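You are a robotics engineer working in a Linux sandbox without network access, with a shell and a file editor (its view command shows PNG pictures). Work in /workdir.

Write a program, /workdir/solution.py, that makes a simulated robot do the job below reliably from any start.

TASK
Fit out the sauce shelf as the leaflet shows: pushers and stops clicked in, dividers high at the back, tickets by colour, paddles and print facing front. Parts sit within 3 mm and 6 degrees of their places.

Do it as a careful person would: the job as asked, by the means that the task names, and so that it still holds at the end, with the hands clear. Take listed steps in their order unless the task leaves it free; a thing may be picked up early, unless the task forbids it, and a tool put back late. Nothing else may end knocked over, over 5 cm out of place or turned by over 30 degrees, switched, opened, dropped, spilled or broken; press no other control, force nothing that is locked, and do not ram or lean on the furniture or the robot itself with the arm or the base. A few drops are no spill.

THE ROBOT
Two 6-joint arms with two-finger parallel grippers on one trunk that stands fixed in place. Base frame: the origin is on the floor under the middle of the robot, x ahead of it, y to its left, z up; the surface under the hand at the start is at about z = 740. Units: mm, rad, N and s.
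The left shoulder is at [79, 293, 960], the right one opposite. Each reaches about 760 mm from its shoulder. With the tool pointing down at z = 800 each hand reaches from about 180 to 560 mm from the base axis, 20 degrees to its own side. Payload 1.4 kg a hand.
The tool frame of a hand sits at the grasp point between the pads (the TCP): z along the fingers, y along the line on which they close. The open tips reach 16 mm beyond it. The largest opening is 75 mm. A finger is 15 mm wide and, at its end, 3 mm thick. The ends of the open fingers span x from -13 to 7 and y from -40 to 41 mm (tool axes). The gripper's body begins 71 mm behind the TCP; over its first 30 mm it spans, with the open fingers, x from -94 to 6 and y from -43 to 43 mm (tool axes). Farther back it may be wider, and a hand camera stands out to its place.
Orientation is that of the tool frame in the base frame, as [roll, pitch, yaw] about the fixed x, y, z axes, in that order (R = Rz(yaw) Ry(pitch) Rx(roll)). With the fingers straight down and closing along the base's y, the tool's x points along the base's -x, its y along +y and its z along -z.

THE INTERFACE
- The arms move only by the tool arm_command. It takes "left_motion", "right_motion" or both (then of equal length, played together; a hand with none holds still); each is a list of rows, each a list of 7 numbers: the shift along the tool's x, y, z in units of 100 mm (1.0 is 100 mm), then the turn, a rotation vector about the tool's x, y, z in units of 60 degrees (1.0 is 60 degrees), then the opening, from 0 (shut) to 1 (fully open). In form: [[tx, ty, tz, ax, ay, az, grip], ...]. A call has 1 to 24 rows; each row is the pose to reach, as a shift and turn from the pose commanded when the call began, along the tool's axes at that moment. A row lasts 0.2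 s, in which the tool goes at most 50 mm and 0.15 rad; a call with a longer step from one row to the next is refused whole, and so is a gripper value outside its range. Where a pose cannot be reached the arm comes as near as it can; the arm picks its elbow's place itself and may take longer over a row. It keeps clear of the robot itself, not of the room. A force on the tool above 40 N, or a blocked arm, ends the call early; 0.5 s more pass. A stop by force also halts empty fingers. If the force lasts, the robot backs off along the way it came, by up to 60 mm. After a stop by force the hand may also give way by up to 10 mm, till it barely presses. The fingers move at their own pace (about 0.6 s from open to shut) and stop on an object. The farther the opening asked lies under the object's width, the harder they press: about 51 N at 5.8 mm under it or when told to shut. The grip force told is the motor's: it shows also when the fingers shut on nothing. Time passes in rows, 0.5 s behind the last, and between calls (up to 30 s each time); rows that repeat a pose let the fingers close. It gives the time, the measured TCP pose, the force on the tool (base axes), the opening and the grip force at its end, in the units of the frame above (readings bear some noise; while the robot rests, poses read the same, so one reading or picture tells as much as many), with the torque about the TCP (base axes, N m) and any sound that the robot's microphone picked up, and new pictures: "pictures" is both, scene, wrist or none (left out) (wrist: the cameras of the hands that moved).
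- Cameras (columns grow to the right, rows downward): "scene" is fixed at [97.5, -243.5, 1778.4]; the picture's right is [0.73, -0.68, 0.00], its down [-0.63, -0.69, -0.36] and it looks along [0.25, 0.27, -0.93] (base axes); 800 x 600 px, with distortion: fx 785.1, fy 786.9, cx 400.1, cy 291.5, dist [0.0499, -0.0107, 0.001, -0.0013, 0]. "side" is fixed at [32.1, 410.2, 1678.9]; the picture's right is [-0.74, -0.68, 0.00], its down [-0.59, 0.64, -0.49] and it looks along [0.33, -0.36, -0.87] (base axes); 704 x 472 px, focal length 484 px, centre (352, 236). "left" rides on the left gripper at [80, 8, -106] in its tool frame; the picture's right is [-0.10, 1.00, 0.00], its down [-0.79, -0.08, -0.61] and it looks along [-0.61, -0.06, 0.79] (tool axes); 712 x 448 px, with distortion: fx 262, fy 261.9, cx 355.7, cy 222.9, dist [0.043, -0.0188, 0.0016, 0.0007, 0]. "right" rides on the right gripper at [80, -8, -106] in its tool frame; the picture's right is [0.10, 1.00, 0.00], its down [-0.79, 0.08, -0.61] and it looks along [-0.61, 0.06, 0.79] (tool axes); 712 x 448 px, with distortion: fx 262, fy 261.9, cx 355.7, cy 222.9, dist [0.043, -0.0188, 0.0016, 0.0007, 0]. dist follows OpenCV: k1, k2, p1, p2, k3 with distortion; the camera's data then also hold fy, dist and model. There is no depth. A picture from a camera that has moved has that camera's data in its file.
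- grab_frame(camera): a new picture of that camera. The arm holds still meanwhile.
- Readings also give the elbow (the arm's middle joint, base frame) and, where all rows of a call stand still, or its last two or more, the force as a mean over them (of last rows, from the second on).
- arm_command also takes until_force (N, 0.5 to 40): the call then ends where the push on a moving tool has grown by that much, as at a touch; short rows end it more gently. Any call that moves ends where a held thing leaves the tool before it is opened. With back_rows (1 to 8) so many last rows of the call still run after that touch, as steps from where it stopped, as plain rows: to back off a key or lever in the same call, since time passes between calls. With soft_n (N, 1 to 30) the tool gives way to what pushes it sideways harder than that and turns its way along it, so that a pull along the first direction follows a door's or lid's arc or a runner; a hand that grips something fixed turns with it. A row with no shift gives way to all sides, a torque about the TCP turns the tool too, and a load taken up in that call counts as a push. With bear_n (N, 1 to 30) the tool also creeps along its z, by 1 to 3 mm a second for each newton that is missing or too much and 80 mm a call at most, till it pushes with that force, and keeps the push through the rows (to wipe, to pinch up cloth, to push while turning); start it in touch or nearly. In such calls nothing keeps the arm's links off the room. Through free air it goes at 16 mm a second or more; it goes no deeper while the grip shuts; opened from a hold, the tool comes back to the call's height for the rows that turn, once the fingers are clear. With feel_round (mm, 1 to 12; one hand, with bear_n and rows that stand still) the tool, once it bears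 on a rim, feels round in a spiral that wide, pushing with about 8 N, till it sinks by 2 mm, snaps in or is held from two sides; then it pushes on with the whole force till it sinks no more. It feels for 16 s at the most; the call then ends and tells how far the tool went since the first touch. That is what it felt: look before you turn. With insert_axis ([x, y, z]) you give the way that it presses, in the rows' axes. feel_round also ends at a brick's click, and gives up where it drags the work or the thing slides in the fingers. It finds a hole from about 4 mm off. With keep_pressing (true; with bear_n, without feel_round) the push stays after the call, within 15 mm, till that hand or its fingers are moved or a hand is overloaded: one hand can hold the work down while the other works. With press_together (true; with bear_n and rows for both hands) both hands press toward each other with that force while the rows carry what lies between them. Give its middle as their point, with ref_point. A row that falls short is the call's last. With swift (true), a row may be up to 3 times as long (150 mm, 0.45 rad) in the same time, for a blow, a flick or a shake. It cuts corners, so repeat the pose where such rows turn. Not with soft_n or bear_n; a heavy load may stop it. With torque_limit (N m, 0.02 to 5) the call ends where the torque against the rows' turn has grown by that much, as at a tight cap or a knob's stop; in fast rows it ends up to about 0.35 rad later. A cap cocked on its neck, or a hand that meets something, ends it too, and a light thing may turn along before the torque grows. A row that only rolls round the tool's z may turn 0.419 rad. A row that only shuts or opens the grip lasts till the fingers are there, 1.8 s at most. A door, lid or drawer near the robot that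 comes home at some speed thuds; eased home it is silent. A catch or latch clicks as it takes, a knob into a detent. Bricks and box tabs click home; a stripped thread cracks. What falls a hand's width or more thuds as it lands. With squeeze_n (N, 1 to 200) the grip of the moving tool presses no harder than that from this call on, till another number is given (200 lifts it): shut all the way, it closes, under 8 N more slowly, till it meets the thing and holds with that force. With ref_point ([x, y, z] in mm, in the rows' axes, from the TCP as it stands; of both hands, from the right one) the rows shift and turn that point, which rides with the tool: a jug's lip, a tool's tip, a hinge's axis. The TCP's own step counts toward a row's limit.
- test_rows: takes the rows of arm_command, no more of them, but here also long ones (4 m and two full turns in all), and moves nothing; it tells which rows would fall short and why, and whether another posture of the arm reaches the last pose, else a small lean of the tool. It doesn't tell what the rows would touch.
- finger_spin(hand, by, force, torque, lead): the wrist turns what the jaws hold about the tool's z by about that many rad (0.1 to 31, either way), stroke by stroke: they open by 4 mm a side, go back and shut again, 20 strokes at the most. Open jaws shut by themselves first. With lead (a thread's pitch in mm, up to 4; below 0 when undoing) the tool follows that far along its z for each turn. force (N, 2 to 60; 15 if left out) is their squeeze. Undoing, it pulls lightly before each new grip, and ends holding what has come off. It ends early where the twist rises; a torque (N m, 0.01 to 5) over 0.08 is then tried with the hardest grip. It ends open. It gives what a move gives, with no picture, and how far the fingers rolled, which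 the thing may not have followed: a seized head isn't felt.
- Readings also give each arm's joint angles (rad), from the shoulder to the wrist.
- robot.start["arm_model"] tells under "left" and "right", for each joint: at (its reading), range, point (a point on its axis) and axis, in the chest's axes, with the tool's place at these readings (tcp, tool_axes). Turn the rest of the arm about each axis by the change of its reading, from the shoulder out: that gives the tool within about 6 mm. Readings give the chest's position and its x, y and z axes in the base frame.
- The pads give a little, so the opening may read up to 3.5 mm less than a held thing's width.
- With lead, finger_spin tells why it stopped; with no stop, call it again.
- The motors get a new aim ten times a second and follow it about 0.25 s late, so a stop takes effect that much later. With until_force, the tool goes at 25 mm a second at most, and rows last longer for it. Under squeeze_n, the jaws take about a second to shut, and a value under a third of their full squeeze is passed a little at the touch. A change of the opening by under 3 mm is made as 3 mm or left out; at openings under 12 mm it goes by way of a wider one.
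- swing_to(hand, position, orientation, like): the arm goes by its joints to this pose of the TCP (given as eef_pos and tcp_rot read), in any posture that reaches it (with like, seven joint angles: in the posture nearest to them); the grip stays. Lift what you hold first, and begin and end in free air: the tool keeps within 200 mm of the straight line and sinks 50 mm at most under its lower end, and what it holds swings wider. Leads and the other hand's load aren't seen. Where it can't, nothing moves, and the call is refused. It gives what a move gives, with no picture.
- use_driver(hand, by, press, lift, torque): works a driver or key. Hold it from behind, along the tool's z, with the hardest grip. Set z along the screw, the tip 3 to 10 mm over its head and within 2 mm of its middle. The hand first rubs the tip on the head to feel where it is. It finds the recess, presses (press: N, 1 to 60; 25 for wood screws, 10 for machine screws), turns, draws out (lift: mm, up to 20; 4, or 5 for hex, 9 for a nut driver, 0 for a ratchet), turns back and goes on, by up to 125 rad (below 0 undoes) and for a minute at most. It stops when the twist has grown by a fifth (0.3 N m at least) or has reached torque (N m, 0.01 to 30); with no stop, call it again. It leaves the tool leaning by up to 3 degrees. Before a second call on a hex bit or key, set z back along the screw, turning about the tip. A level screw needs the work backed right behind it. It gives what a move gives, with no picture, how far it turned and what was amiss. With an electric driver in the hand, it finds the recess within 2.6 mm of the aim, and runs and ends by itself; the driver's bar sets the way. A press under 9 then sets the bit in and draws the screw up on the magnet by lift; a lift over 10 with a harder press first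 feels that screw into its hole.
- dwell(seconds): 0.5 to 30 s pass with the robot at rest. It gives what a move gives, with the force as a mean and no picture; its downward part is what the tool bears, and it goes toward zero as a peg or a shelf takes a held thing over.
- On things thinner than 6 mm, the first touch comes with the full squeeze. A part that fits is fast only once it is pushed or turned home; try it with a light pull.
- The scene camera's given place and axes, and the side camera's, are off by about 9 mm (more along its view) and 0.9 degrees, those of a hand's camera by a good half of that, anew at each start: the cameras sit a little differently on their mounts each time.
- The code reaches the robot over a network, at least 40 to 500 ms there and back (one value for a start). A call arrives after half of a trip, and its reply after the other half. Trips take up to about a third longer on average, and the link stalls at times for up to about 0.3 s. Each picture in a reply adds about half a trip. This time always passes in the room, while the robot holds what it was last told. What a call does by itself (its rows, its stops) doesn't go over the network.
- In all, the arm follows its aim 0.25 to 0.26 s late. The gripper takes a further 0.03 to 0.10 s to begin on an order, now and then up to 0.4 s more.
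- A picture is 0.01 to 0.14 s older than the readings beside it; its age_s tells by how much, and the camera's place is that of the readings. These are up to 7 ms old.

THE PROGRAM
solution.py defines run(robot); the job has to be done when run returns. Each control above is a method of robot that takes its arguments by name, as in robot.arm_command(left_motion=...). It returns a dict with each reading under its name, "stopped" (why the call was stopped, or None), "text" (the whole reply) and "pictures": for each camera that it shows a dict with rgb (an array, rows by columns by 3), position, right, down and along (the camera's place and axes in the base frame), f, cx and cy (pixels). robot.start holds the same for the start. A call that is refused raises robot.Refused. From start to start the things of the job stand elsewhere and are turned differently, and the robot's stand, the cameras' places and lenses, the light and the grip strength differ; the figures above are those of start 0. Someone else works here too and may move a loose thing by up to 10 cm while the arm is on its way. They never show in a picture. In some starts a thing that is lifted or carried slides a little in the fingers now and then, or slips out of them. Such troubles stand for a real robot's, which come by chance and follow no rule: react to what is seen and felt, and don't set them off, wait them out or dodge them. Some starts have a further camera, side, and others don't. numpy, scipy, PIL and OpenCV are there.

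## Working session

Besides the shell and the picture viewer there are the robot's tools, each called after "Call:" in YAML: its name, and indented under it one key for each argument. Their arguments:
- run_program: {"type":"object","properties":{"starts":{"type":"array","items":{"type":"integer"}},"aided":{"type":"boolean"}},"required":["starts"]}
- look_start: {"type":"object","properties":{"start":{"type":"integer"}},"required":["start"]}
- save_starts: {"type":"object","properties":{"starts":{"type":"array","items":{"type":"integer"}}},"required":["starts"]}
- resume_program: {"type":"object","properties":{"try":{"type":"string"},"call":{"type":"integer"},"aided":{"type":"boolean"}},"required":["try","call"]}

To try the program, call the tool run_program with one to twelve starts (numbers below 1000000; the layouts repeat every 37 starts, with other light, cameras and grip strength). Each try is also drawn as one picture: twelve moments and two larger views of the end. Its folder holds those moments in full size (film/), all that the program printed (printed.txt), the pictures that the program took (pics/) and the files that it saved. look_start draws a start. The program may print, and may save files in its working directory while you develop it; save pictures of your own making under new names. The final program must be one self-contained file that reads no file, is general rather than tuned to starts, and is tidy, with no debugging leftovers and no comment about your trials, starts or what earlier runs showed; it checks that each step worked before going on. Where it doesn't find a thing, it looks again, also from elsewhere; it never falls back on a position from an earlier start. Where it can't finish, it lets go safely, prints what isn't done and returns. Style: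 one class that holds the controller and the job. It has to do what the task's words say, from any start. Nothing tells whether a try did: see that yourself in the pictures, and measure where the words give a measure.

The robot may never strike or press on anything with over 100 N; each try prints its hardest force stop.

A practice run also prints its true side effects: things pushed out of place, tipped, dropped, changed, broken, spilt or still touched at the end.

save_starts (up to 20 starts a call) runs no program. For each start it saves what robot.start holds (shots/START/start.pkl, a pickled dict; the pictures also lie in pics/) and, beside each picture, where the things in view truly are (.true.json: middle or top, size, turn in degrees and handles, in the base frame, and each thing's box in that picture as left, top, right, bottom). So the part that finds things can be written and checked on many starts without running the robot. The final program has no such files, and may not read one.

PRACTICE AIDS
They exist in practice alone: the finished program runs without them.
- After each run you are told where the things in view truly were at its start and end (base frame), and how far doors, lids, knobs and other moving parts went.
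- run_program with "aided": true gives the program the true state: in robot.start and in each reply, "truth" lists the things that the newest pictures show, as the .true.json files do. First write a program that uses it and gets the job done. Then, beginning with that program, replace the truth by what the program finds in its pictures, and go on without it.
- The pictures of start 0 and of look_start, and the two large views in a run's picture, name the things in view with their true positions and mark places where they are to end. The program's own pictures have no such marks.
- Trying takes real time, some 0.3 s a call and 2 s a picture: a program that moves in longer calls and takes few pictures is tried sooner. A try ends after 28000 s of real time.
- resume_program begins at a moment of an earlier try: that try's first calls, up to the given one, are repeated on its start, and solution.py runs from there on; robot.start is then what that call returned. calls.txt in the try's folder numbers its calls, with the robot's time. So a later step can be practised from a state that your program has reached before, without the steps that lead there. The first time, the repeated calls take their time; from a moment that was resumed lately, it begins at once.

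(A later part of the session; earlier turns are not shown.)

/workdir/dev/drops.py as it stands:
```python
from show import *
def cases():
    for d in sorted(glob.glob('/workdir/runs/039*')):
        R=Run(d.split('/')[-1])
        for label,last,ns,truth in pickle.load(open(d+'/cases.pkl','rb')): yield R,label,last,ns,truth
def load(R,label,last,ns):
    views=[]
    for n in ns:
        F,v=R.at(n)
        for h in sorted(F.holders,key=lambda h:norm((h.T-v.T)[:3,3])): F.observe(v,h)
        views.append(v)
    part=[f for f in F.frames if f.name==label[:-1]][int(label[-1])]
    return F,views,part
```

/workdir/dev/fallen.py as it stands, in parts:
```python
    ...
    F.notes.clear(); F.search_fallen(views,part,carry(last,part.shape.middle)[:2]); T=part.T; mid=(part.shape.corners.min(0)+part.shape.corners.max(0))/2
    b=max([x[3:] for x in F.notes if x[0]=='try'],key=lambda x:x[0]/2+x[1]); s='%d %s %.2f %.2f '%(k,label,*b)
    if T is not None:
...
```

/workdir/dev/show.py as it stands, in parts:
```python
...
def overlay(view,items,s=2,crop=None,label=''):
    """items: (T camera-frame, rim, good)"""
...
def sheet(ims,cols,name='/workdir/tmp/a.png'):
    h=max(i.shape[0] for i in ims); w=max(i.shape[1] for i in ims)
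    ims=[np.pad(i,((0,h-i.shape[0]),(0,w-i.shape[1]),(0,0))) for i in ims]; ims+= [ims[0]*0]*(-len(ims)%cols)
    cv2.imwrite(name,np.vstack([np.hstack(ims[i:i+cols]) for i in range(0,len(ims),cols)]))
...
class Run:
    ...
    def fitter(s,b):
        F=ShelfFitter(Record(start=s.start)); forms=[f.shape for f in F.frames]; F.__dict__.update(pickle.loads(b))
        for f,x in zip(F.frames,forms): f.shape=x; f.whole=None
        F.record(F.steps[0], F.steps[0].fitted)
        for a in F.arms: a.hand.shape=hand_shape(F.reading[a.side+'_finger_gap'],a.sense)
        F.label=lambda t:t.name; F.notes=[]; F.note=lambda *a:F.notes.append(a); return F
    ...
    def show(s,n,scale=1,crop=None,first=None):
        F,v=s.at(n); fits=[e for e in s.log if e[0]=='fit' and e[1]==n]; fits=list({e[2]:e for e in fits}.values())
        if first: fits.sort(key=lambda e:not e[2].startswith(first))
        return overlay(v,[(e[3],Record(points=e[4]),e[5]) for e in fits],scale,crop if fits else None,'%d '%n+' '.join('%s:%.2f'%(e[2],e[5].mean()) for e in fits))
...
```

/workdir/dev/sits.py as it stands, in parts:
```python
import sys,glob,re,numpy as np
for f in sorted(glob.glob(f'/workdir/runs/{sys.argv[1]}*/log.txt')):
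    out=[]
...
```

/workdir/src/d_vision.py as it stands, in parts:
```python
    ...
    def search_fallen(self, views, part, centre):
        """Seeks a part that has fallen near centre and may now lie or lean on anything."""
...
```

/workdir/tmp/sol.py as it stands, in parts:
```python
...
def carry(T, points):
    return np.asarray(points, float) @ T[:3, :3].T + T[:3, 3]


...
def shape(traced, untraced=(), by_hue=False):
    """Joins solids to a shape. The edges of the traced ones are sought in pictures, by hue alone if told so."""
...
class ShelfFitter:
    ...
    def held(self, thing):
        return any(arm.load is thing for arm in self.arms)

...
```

```bash
cd /workdir; for r in 049_start326 049_start300 049_start339; do echo $r; G='move \|MISHAP\|stopped \[\| gap \|SLID' dev/ev $r | uniq -f1| sed 's/ \[1. 0. 0.\]//' | cut -c1-115 | head -28; done; G='divider[01]' dev/ev 049_start326 40 200 | cut -c1-110 | grep -v "try.*0\.[56]$" | head -40
```

```text
049_start326
[45] move divider0 left cost 5.7 [ 5.9 0. 51.1] [ 0.5 0. -0.8] to [ 0. -132. 11.] True
[82] move divider1 left cost 5.2 [ 6.0 0. 51.6] [ 0.3 0. -0.9] to [ 0. -44. 11.] True
[124] move divider2 left cost 5.0 [ 6.3 0. 52.1] [ 0.2 0. -0.9] to [ 0. 44. 11.] True
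[143] stopped "right joints allow a turn about the tool's z of: [2.29, -1.9]", 'stopped in row 1 (left hand): the h
[219] MISHAP a divider is nowhere to be seen
[225] move divider3 left cost 7.8 [34.3 0. 59.1] [ 0.2 0. -0.9] to [ 0. 44. 11.] True
[241] MISHAP dropped on purpose
[262] MISHAP there is no divider that a hand can bring to its place
[333] MISHAP a divider is nowhere to be seen
[349] MISHAP there is no divider that a hand can bring to its place
[420] MISHAP a divider is nowhere to be seen
[436] MISHAP there is no divider that a hand can bring to its place
049_start300
[46] move divider0 left cost 10.9 [ 5.9 0. 51.1] [ 0.5 0. -0.8] to [ 0. 44. 11.] False
[62] MISHAP dropped on purpose
[83] move divider1 left cost 11.1 [ 5.9 0. 51.1] [ 0.5 0. -0.8] to [ 0. 44. 11.] False
[87] SLID divider1 [ 0.0 4.2 -0.0 -1.3 -0.8 1.2]
[89] MISHAP something is in the left hand's way
[95] move divider2 left cost 11.3 [ 5.9 0. 51.1] [ 0.5 0. -0.8] to [ 0. 44. 11.] False
[134] move divider2 right cost 5.3 [ 5.9 0. 51.1] [ 0.5 0. -0.8] to [ 0. -132. 11.] True
[173] move divider1 left cost 7.2 [-39.1 0. 43.1] [ 0.5 0. -0.8] to [ 0. -44. 11.] True
[181] MISHAP something is in the left hand's way
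[187] move divider1 left cost 7.3 [ 5.7 0. 49.4] [ 0.7 0. -0.6] to [ 0. -44. 11.] True
[229] move divider3 left cost 16.6 [34.3 0. 59.1] [ 0.2 0. -0.9] to [ 0. 132. 11.] False
[271] move divider3 left cost 5.0 [ 5.9 0. 51.1] [ 0.5 0. -0.8] to [ 0. 44. 11.] True
[314] move divider0 left cost 17.8 [-46.4 -14.5 31.4] [0. 1. 0.] to other hand False
[332] move over right cost 18.1 [10.7 0. 55.4] [ 0.7 0. -0.6] at [431.4 122.6 935.7 ] [-0. -0.5 -0.8] [ 0.6 0.6 -0.
[382] MISHAP there is no header that a hand can bring to its place
049_start339
[65] move divider0 left cost 6.4 [ 5.7 0. 50.5] [ 0.6 0. -0.7] to [ 0. -132. 11.] True
[106] move divider1 left cost 5.3 [ 6.0 0. 51.6] [ 0.3 0. -0.9] to [ 0. -44. 11.] True
[144] move divider2 left cost 5.0 [ 6.3 0. 52.1] [ 0.2 0. -0.9] to [ 0. 44. 11.] True
[161] MISHAP dropped on purpose
[182] move divider3 left cost 7.8 [34.3 0. 59.1] [ 0.2 0. -0.9] to [ 0. 44. 11.] True
[216] move divider2 left cost 12.1 [ 8.6 14.5 36.3] [-0. -1. 0.] to other hand False
[222] MISHAP the divider isn't where it was
[238] move divider2 left cost 23.4 [-54.6 15.4 31.4 ] [ 0.5 -0.8 0. ] to other hand False
[249] gap 31.5
[249] MISHAP the hand missed the divider
[265] move divider2 left cost 35.9 [-54.6 15.4 31.4 ] [ 0.5 -0.8 0. ] to other hand False
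[275] gap 32.0
[275] MISHAP the hand missed the divider
[288] SLID divider2 [26.8 4.3 -1.5 0.1 6.2 1.4]
[291] move divider2 left cost 14.7 [66.6 14.5 39.5] [-0. -1. 0.] to other hand False
[311] move over right cost 20.1 [ 5.7 0. 50. ] [ 0.7 0. -0.7] at [332.3 66.5 938.3 ] [ 0.3 -0.5 -0.7] [ 0.1 0.8 -0.
[353] move header0 left cost 7.3 [ 0. 4.2 108. ] [-0. -0.7 -0.7] to [101. 0. 10.] True
[360] MISHAP the header isn't where it was
[385] move header0 left cost 7.2 [ 0. 4.2 108. ] [-0. -0.7 -0.7] to [101. 0. 10.] True
[402] MISHAP dropped on purpose
[477] MISHAP a header is nowhere to be seen
[483] MISHAP there is no header that a hand can bring to its place
[45] move divider0 left cost 5.7 [ 5.9 0. 51.1] [ 0.5 0. -0.8] to [ 0. -132. 11.] [1. 0. 0.] True
[51] fit divider0 OK sh 0.9 n 90 blur 1.9 chi 1 [-0.0 -0.0 -0.0 0.1 1. -0.0]
[55] fit divider0 OK sh 0.8 n 88 blur 0.6 chi 3 [-0.0 0.1 0.1 0.0 -0.6 -0.0]
[60] fit divider0 OK sh 0.9 n 84 blur 1.1 chi 1 [-0.2 0.1 0.5 0.2 0.1 0.1]
[66] fit divider0 OK sh 0.7 n 189 blur 2.7 chi 3 [-0.5 -1.3 -1.3 -0.3 -0.0 -0.1]
[66] fit divider0 OK sh 0.7 n 190 blur 8.2 chi 2 [-0.5 -1.3 -1.4 -0.5 -0.1 -0.3 ]
[66] fit divider0 OK sh 0.7 n 188 blur 9.3 chi 2 [-0.4 -1.1 -1.5 -0.5 -0.1 -0.3 ]
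[66] fit divider0 OK sh 0.7 n 188 blur 15.9 chi 2 [-0.4 -1.3 -1.4 -0.6 -0.1 -0.2]
[68] fit divider0 OK sh 0.8 n 85 blur 0.9 chi 1 [-0.3 0.0 0.1 0.1 0.3 0.0]
[75] fit divider0 OK sh 0.7 n 136 blur 2.0 chi 1 [-0.7 0.3 -0.4 0.1 1.0 -0.0]
[75] fit divider0 OK sh 0.7 n 136 blur 6.5 chi 1 [-0.5 0.6 -0.6 0.3 1.0 -0.1]
[75] fit divider0 OK sh 0.7 n 136 blur 8.6 chi 1 [-0.6 0.5 -0.6 0.2 1.0 -0.1]
[75] fit divider0 OK sh 0.7 n 136 blur 12.9 chi 1 [-0.5 0.6 -0.6 0.3 1.0 -0.1]
[77] fit divider0 OK sh 1.0 n 82 blur 0.9 chi 1 [ 0.1 -0.0 0.2 0.1 -0.2 0.0]
[82] fit divider0 OK sh 0.9 n 138 blur 5.4 chi 2 [-0.0 0.3 -0.9 0.2 0.3 0.2]
[82] sits divider0 [ 0.1 0.1 -1.0] [0.2 0.3 0.2]
[82] move divider1 left cost 5.2 [ 6.0 0. 51.6] [ 0.3 0. -0.9] to [ 0. -44. 11.] [1. 0. 0.] True
[88] fit divider1 OK sh 0.9 n 91 blur 1.9 chi 2 [-0.0 0.0 -0.0 0.2 1.1 -0.2]
[94] fit divider1 OK sh 0.8 n 92 blur 0.6 chi 6 [-0.0 0.1 0.0 0.4 -0.4 0.0]
[99] fit divider1 OK sh 0.9 n 83 blur 1.0 chi 0 [-0.1 0.0 0.2 0.1 0.1 0.0]
[105] fit divider1 OK sh 0.8 n 195 blur 2.7 chi 0 [ 0.5 -0.3 0.2 -0.0 -0.3 -0.0]
[107] fit divider1 OK sh 1.0 n 85 blur 0.8 chi 0 [ 0.0 0.0 0.1 0.1 -0.1 -0. ]
[117] fit divider1 OK sh 0.8 n 135 blur 2.0 chi 3 [ 0.2 0.4 -0.3 -0.0 0.6 0.3]
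[119] fit divider1 OK sh 0.9 n 82 blur 0.8 chi 5 [ 1.1 0.0 0.2 0.2 -1.3 -0.2]
[124] fit divider1 OK sh 0.8 n 143 blur 5.2 chi 2 [ 0.0 0.4 0.8 0.1 -0.3 0.2]
[124] sits divider1 [-0.2 0.3 0.8] [ 0.1 -0.3 0.2]
```

```bash
cd /workdir; G='divider2' dev/ev 049_start326 143 170 | cut -c1-110; python - <<'E'
import sys; sys.path[:0]=['dev']
from show import *
ims=[]
for r,n0 in (('049_start326',150),('049_start326',245),('049_start313',380),('049_start339',405)):
    R=Run(r); ims+=[cv2.resize(R.show(n),None,fx=.56,fy=.56,interpolation=cv2.INTER_AREA) for n in [n for n in R.snaps if n>n0][:3]]
sheet(ims,3)
E
```

```text
[155] fit divider2 BAD sh 0.5 n 212 blur 5.7 chi 18 [ 0.3 -10.3 3.5 -2.4 -5.9 -5.8]
[155] fit divider2 BAD sh 0.5 n 212 blur 9.3 chi 17 [ 5.5 -13.4 0.0 -0.3 -10.6 -0.7]
[160] fit divider2 BAD sh 0.1 n 163 blur 1.2 chi 12 [-0.7 -0.6 0.4 -0.7 -1.8 2.0]
[160] fit divider2 BAD sh 0.6 n 234 blur 11.6 chi 30 [ 3.6 24.6 3.4 0.2 -2.5 9.1]
[164] fit divider2 BAD sh 0.2 n 144 blur 1.9 chi 6 [-0.6 -0.5 -0.0 -0.9 -1.5 1.4]
[164] fit divider2 BAD sh 0.5 n 166 blur 10.6 chi 10 [ 5.3 -5.5 -2.5 2.4 1.8 5.2]
[164] try divider2 [456.7 108.5 820.0] [ 0.1 -0.0 -0.9] 0.0 0.6
[167] try divider2 [ 883.9 -169.2 742.5 ] [0. 1. 0.] 0.4 0.5
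[167] try divider2 [ 822.4 -151.9 742.5 ] [ 0. -1. 0.] 0.4 0.5
```

View /workdir/tmp/a.png

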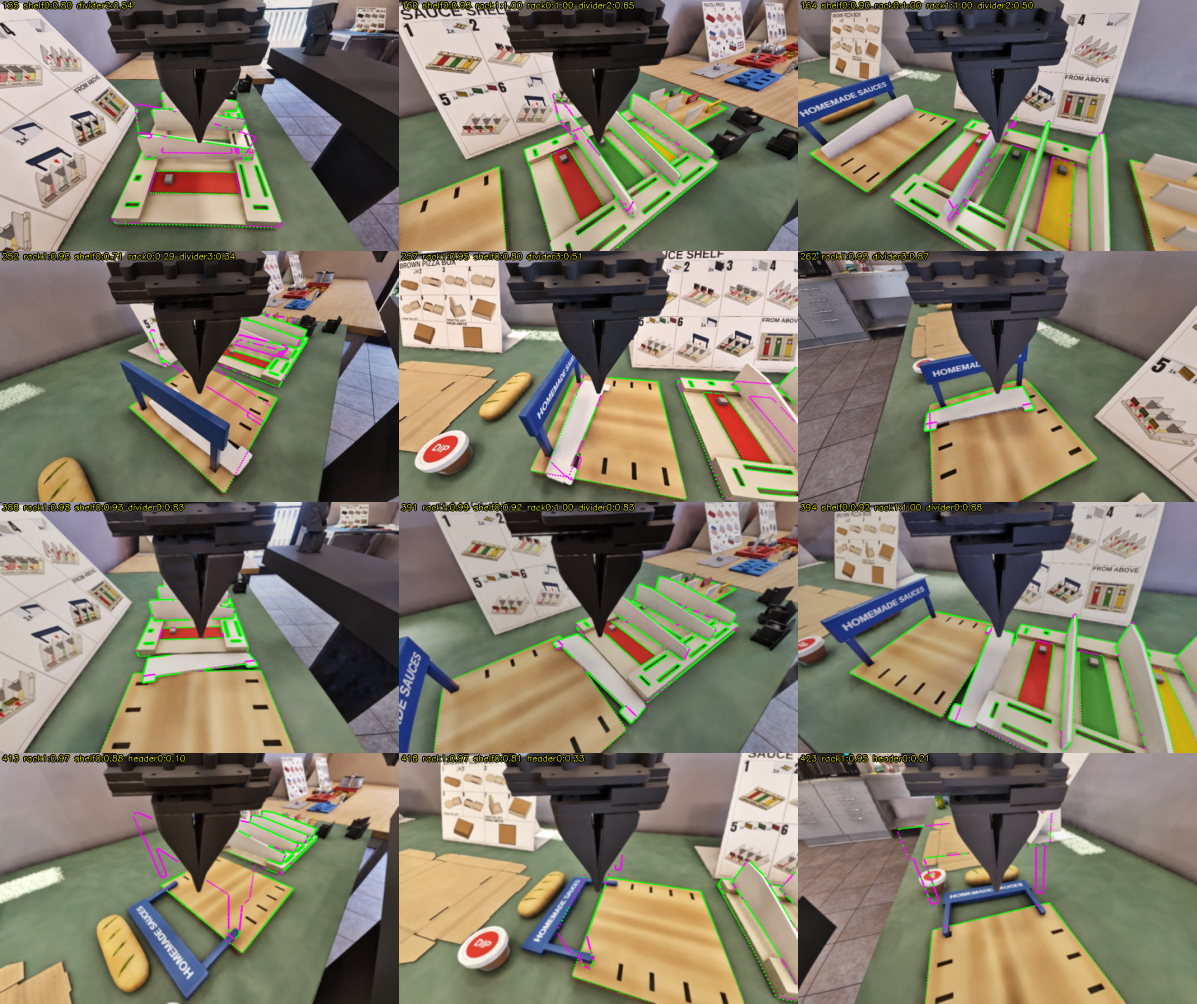

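```bash
cd /workdir/dev; export OMP_NUM_THREADS=1; cat > big.py <<'E'
"""big.py a|b|N.. : fallen dividers/headers of runs 039, 048, 049 -> search results; sheet of failures (or all with V=1)"""
from drops import *
import re,time
def all_cases():
    for R,label,last,ns,truth in cases():
        if label[0] in 'dh': yield R,label,last,ns
    for d in sorted(glob.glob('/workdir/runs/04[289]*')):
        R=Run(d.split('/')[-1])
        for n in re.findall(r'^\[(\d+)\] MISHAP.*(?:purpose|left the tool)',open(d+'/log.txt').read(),re.M):
            ns=[k for k in R.snaps if k>int(n)][:3]; F=R.fitter(zlib.decompress(R.snaps[ns[0]][4])); p=F.move.part
            if p.name[0] in 'dh' and not F.held(p): yield R,p.name+str([f is p for f in F.frames if f.name==p.name].index(True)),p.last,ns
ims=[]; arg=sys.argv[1:]
for k,(R,label,last,ns) in enumerate(all_cases()):
    if not (str(k) in arg or 'ab'[k%2] in arg): continue
    F,views,part=load(R,label,last,ns); part.last=last; part.T=None; F.notes.clear(); t=time.time()
    F.search_fallen(views,part,carry(last,part.shape.middle)[:2]); tries=[x[2:] for x in F.notes if x[0]=='try']
    b=max(tries,key=lambda x:x[1]/2+x[2]); T=b[0] if part.T is None else part.T
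    print(k,R.dir[-12:].replace('start',''),label[0]+label[-1],'%.2f %.2f'%b[1:],'top %.2f %.2f'%max(x[1:] for x in tries),carry(T,part.shape.middle).round().astype(int),'%.0f'%np.degrees(np.arccos(T[2,2])),'' if part.T is not None else 'MISS',flush=True)
    if os.environ.get('V')=='top': T=max(tries,key=lambda x:x[1])[0]
    ims+=[overlay(v,[(inv(v.T)@T,Record(points=part.shape.points[::5]),None)],.8,(200,160),str(k)) for v in views]
if len(ims)<60 and os.environ.get('V'): sheet(ims,6)
E
(python big.py a > ../tmp/o1 2>&1 & python big.py b > ../tmp/o2 2>&1; wait); sort -n ../tmp/o1 ../tmp/o2
```

```text
0 039_200 d0 0.08 0.46 top 0.09 0.41 [440 110 757] 35 MISS
1 039_200 h0 0.39 0.92 top 0.39 0.92 [439 235 781] 143 
2 039_202 d0 0.15 0.65 top 0.15 0.65 [453 135 780] 11 MISS
3 039_202 h0 0.34 0.74 top 0.34 0.74 [416 368 750] 101 
4 039_202 d1 0.13 0.52 top 0.14 0.24 [459 136 790] 9 MISS
5 039_203 d0 0.21 0.93 top 0.21 0.93 [410 278 780] 1 
6 039_203 h0 -0.00 0.00 top -0.00 0.00 [399 378 738] 81 MISS
7 039_203 d1 0.18 0.85 top 0.18 0.85 [411 271 778] 11 
8 039_204 d0 0.25 0.73 top 0.25 0.73 [510 250 772] 171 
9 039_204 h0 0.38 0.91 top 0.38 0.91 [457 416 833] 4 
10 039_204 d1 0.33 0.48 top 0.33 0.48 [502 241 779] 160 MISS
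11 039_205 d0 0.16 0.73 top 0.16 0.35 [468 197 806] 5 
12 039_205 h0 0.43 0.94 top 0.43 0.94 [400 423 834] 4 
13 039_205 d1 0.61 0.80 top 0.61 0.80 [467 233 753] 116 
14 039_209 d0 0.73 0.92 top 0.74 0.46 [466 241 760] 99 
15 039_209 d1 0.59 0.88 top 0.59 0.88 [467 241 762] 99 
16 042_326 d0 0.32 0.95 top 0.34 0.73 [466 290 755] 90 
17 048_300 d0 0.39 0.93 top 0.39 0.93 [502 194 755] 90 
18 048_300 d1 0.25 0.63 top 0.32 0.15 [501 230 759] 82 MISS
19 048_300 d2 0.27 0.28 top 0.29 0.22 [497 245 768] 148 MISS
20 048_300 d3 0.20 0.21 top 0.21 0.12 [500 252 761] 160 MISS
21 048_300 d3 0.58 0.58 top 0.58 0.58 [342  -8 743] 89 MISS
22 048_326 d0 0.72 0.94 top 0.72 0.94 [457 243 749] 107 
23 048_326 d1 0.59 0.89 top 0.60 0.62 [453 284 760] 86 
24 048_326 d2 0.65 0.93 top 0.65 0.93 [450 379 755] 92 
25 048_326 d0 0.73 0.66 top 0.73 0.66 [456 232 753] 95 MISS
26 049_300 d0 0.37 0.94 top 0.37 0.94 [509 195 755] 90 
27 049_313 d0 0.59 0.90 top 0.59 0.90 [459  79 748] 103 
28 049_326 d2 0.06 0.35 top 0.09 0.23 [456 107 781] 42 MISS
29 049_326 d3 0.54 0.94 top 0.55 0.23 [436 430 755] 91 
30 049_339 d2 0.71 0.91 top 0.71 0.91 [400 276 756] 90 
31 049_339 h0 0.39 0.69 top 0.39 0.69 [391 481 748] 98 MISS
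```

```bash
cd /workdir; wc -l src/*; cat src/h_job.py
```

```text
  141 src/a_geometry.py
  310 src/b_shapes.py
  165 src/c_filter.py
  339 src/d_vision.py
  131 src/e_motion.py
  165 src/f_plan.py
  217 src/g_handle.py
  271 src/h_job.py
 1739 total
    # ------------------------------------------------------------ finding things

    def views_round(self, centre, things):
        """Pictures of a spot from three sides, taken with the nearer hand, which measures the things."""
        arm = self.left if centre[1] > 0 else self.right
        self.engage(arm)
        arm.gap, views, way = 0., [], centre - arm.chain.origin[:2]
        outward = pose(*arm.chain.origin[:2], TABLE_Z, np.degrees(np.arctan2(way[1], way[0])))
        for back, aside in ((95, 160), (185, 0), (95, -160)):
            out = np.clip(norm(way) - back, 150, 350)
            yaw = np.degrees(np.arctan2(-aside, max(norm(way) - out, 80)))
            pitch = np.degrees(np.arctan2(np.hypot(aside, norm(way) - out), 250)) - 22
            hand = outward @ tool_pose(out, aside, 0, yaw, pitch) @ pose(*-arm.camera.T[:3, 3])
            self.travel(arm, self.raised(arm, hand, 145))
            views.append(self.look(arm, *things))
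        return views

    def sight(self, thing):
        """Seeks a thing with the fixed cameras."""
        for arm in self.arms:
            self.park(arm)
        for camera in self.cameras.values():
            view = self.snap(camera)
            if self.search([view], thing, (470, 0), 500):
                self.observe(view, thing, .55)
                self.loosen(thing, on_table(thing.T, 4, 1))
                return True
        return False

    def spots_for(self, thing):
        """Where to look for a thing: where it was last, where the fixed cameras see it, then all over the table."""
        if thing.last is not None:
            yield carry(thing.last, thing.shape.middle)[:2]
        if self.sight(thing):
            spot, thing.T = carry(thing.T, thing.shape.middle)[:2], None
            yield spot
        yield from np.array([(280., -280.), (480., -280.), (360., 0.), (280., 280.), (480., 280.)])

    def find(self, thing):
        """Finds a thing that hasn't been seen yet, or wasn't where it had been."""
        thing.doubted = False
        if self.known(thing):
            thing.last = self.where(thing)
            self.loosen(thing, on_table(thing.T, 4, 2) if thing in self.holders else spread(3, 3, 3, 3, 3, 3))
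        elif thing in self.holders and self.sight(thing):
            return
        enough = .65 if thing in self.holders else .8
        for spot in self.spots_for(thing):
            views = self.views_round(spot, [thing] if self.known(thing) else [])
            if self.known(thing) and self.agreement(views, thing, self.where(thing)) > enough:
                return
            thing.T = None
            for other in self.holders + self.pushers:
                if other.T is None and self.search(views, other, spot, 260):
                    self.observe(views[-1], other, .55)
            if thing.T is None and thing in self.parts and thing.last is not None:
                self.search_fallen(views, thing, spot)
            if self.known(thing):
                return
        raise RuntimeError(f"a {thing.name} is nowhere to be seen")

    def calibrate(self, arm):
        """Shows the hand's camera its fingers and the shelf in several postures."""
        self.engage(arm)
        x, y = self.shelf.T[:2, 3]
        postures = ((70, 60, 170, 0, 10, 75), (20, 110, 130, 65, 15, 35),
                    (130, 40, 110, -15, 0, 8), (40, 60, 120, 5, 32, 55))
        for number, (back, aside, up, yaw, pitch, gap) in enumerate(postures):
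            arm.gap = gap
            self.travel(arm, tool_pose(x - back, y + arm.sense * aside, TABLE_Z + up, -arm.sense * yaw, pitch))
            view = self.snap(arm.camera)
            self.observe(view, arm.hand, .55)
            if number == 0:
                self.accept(view, self.best_fit(view, self.shelf, spread(3, 3, 3, 1, 1, 1)), .55)
            for thing in self.holders:
                self.observe(view, thing)
        arm.calibrated = True

    def take_stock(self):
        """Calibrates the arms and finds what is unknown; a lost part waits until its like are out of the way."""
        for thing in self.holders:
            if thing.doubted or thing.T is None:
                self.find(thing)
        for arm in self.arms:
            if not arm.calibrated:
                self.calibrate(arm)
        for thing in self.parts:
            if thing.doubted or thing.T is None and thing.last is None:
                self.find(thing)
        if not self.table.any():
            corners = np.vstack([carry(self.where(thing), thing.shape.corners) for thing in self.things()])
            self.table = ConvexHull(corners[:, :2]).equations

    # ------------------------------------------------------------ the job

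    def slide_shelf(self, shift):
        """With the fingertips, draws the shelf nearer by its front rail or pushes it back by its front."""
        way, track, force = np.sign(shift), self.shelf.T, 7.
        arm = self.left if track[1, 3] > 0 else self.right
        if way > 0:
            touch = pose(-123, 0, 26, pitch=-20) @ tool_pose(0, 0, 0, -90 * arm.sense)
            heading, arm.gap = np.array((1, 0, 0)), 0.
        else:
            touch = tool_pose(-66, 0, 28.5, pitch=20)
            heading, arm.gap = np.array((-1, 0, -.3)), FULL_GAP
        self.engage(arm)
        self.travel(arm, track @ pose(-12 * way, 0, 30) @ touch)
        self.require(arm, self.shelf)
        track, done, trim = self.shelf.T, 0., np.zeros(2)
        self.settle(arm, track @ pose(-8 * way) @ touch, 1.5, 8)
        self.glide(arm, track @ touch, 4)
        while (shift - done) * way > 5 and force < 22:
            step = np.clip(shift - done, -12, 12)
            hands = [pose(done + ahead, *trim) @ track @ touch for ahead in np.linspace(0, step, 4)]
            self.play(arm, [self.lean(arm, self.angles_for(arm, T), force * heading, T[:3, 3]) for T in hands])
            self.shelf.T = pose((self.where(arm.hand, self.shelf) - touch)[0, 3]) @ self.shelf.T
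            self.loosen(self.shelf, on_table(self.shelf.T, 3, 1))
            self.require(arm, self.shelf)
            went = (self.shelf.T - track)[0, 3] - done
            done, self.drawn = done + went, self.drawn - went
            trim = np.clip(trim - .3 * (self.where(arm.hand) - track @ touch)[1:3, 3], -8, 8)
            force = max(force + 1.6 * (1 - went / step), 1)
            self.note("slide", float(done), float(force), pose_step(inv(track) @ self.shelf.T) * [1, 1, 1, 57, 57, 57], (self.where(arm.hand, self.shelf) - touch)[:3, 3])  # DEV
        self.relax(arm)
        self.glide(arm, self.shelf.T @ pose(-12 * way, 0, 4) @ touch, 6)
        if force >= 22:
            raise RuntimeError("the shelf doesn't slide")

    def position_shelf(self):
        """Slides the shelf to where both its front and its back are in easy reach, once nothing stands in the way."""
        shift = np.clip(SHELF_REACH - (self.shelf.T - self.left.base.T)[0, 3], *np.add(SHELF_TRAVEL, self.drawn))
        loose = np.vstack([carry(thing.T, thing.shape.corners) for thing in self.things()
                           if thing.parent is None and thing is not self.shelf])
        if abs(shift) > 18 and distance(self.shelf.shape.solids, carry(inv(pose(shift) @ self.shelf.T), loose)) > 6:
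            self.slide_shelf(shift)

    def sits(self, part, goal):
        """Whether a part is seen well within the tolerance of its place, and has clicked if it should."""
        T = self.where(part, self.shelf)
        shift, turn = carry(T - goal, part.shape.middle), pose_step(inv(goal) @ T)[3:]
        self.note("sits", self.label(part), shift, turn * 57)  # DEV
        return (max(norm(shift[:2]), shift[2]) < 2.3 and norm(turn) < np.radians(4.5)
                and (part.clicked or not KINDS[part.name].clicks))

    def record(self, step, part):
        """Notes which part, if any, fills a step's place; the shelf is then recognised with it."""
        step.fitted, self.shelf.whole = part, self.shelf.shape
        for done in self.steps:
            if done.fitted:
                self.shelf.whole = joined(self.shelf.whole, done.fitted.shape, done.goal)

    def choose(self):
        """The best move for the next step, or else for a later one with the same kind of part."""
        due = [part for part in self.parts if part.name == self.undone()[0].parts[0].name and part not in self.fitted()]
        for step in self.undone():
            parts = [part for part in step.parts if part in due and self.known(part)]
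            there = [part for part in parts if norm((self.where(part, self.shelf) - step.goal)[:3, 3]) < 25]
            plans = [self.plan(part, step.goal) for part in there or parts]
            if not any(plans):
                plans = [self.plan_pick(part, step.goal) for part in there or parts]
            if any(plans):
                return step, min(filter(None, plans), key=lambda move: move.cost)
        for part in due:
            part.doubted = True
        raise RuntimeError(f"there is no {due[0].name} that a hand can bring to its place")

    def advance(self):
        """Makes the next move toward filling a step's place; a part that won't go there is taken back."""
        self.inspected = False
        if not any(arm.load for arm in self.arms):
            if all(part.name == "pusher" for part in self.parts if part.parent is self.shelf):
                self.position_shelf()
            self.step, self.move = step, move = self.choose()
            self.note("move", self.label(move.part), move.arm.side, "cost", float(move.cost), move.grasp.T[:3, 3], move.grasp.T[:3, 2], "to", *(["other hand"] if move.target[1] is None else move.target[1][:3, [3, 0]].T), move.target[1] is step.goal)  # DEV
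            self.grip(move.arm, move.part, move.grasp)
            if not (move.target[1] is step.goal and self.is_in(move.part, *move.target)):
                self.lift(move.arm)
        step, move = self.step, self.move
        move.tries += 1
        if move.tries % 3 == 0:
            move.source, move.target = move.target, move.source
            move.part.shunned.append((move.arm, move.grasp))
        if move.target[1] is step.goal:
            self.seat(move.arm, *move.target)
            missing = self.look(move.arm, self.shelf, move.part).missing
            self.record(step, move.part)
            if missing or not self.sits(move.part, step.goal):
                self.inspect()
        elif move.target[1] is None:
            self.hand_over(move.arm, step.goal)
        elif move.part.name == "pusher" or not move.target[0]:
            self.set_down(move.arm, *move.target)
        else:
            self.seat(move.arm, *move.target)

    def inspect(self):
        """Looks at the shelf from both sides and, a few times at most, reopens a step whose part isn't in its place."""
        steps, missing = [step for step in self.steps if step.fitted], []
        for step in steps:
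            self.put(step.fitted, self.shelf, step.goal, in_seat(step.fitted))
        for arm in self.arms:
            self.engage(arm)
            arm.gap, spot = FULL_GAP, tool_pose(-85, 150 * arm.sense, 205, -25 * arm.sense, 22)
            self.travel(arm, self.raised(arm, self.shelf.T @ spot, 0))
            missing += self.look(arm, self.shelf, *self.fitted()).missing
        for step in steps:
            lost = missing.count(step.fitted) == 2
            step.faulty = lost or not self.sits(step.fitted, step.goal)
            if step.faulty and step.repeats < MOST_REPEATS:
                step.fitted.doubted, step.repeats = lost, step.repeats + 1
                self.record(step, None)
        if len(self.fitted()) < len(steps):
            raise RuntimeError(f"a {self.undone()[0].parts[0].name} doesn't sit right")
        self.inspected = True

    def undone(self):
        return [step for step in self.steps if not step.fitted]

    def proceed(self):
        """Does the next piece of the job; False once there is none left."""
        self.note("mark", len(self.fitted()))  # DEV
        self.take_stock()
        if self.undone():
            self.advance()
        elif not self.inspected:
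            self.inspect()
        elif self.drawn > 30:
            self.inspected = False
            self.slide_shelf(self.drawn - 8)
        else:
            return False
        return True

    def attempt(self, action, *arguments):
        """Runs an action; if it meets with a mishap, backs both hands off and gives None."""
        try:
            return action(*arguments)
        except (RuntimeError, self.robot.Refused) as mishap:
            print("Mishap:", mishap)
            self.note("MISHAP", str(mishap))  # DEV
            self.mishaps += 1
        for arm in self.arms if action != self.back_off else ():
            self.attempt(self.back_off, arm)
        return None

    def wind_up(self):
        """Empties and parks the hands, returns the shelf if that is still due, and tells what isn't done."""
        for arm in self.arms:
            if arm.load:
                self.attempt(self.set_down, arm, *self.move.source)
        if self.drawn > 30 and self.known(self.shelf) and not any(arm.load for arm in self.arms):
            self.attempt(self.slide_shelf, self.drawn - 8)
        for arm in self.arms:
            self.attempt(self.park, arm)
        if self.undone():
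            print("Not fitted:", ", ".join(step.parts[0].name for step in self.undone()))
        unproven = [step.fitted.name for step in self.steps if step.fitted and (step.faulty or not self.inspected)]
        if unproven:
            print("Fitted, but not passed by a last inspection:", ", ".join(unproven))
        if self.drawn > 30:
            print("The shelf has not been pushed back to its place.")

    def work(self):
        for _ in range(MOST_MOVES):
            if self.attempt(self.proceed) is False or self.mishaps >= MOST_MISHAPS:
                break
        self.wind_up()


def run(robot):
    ShelfFitter(robot).work()
```

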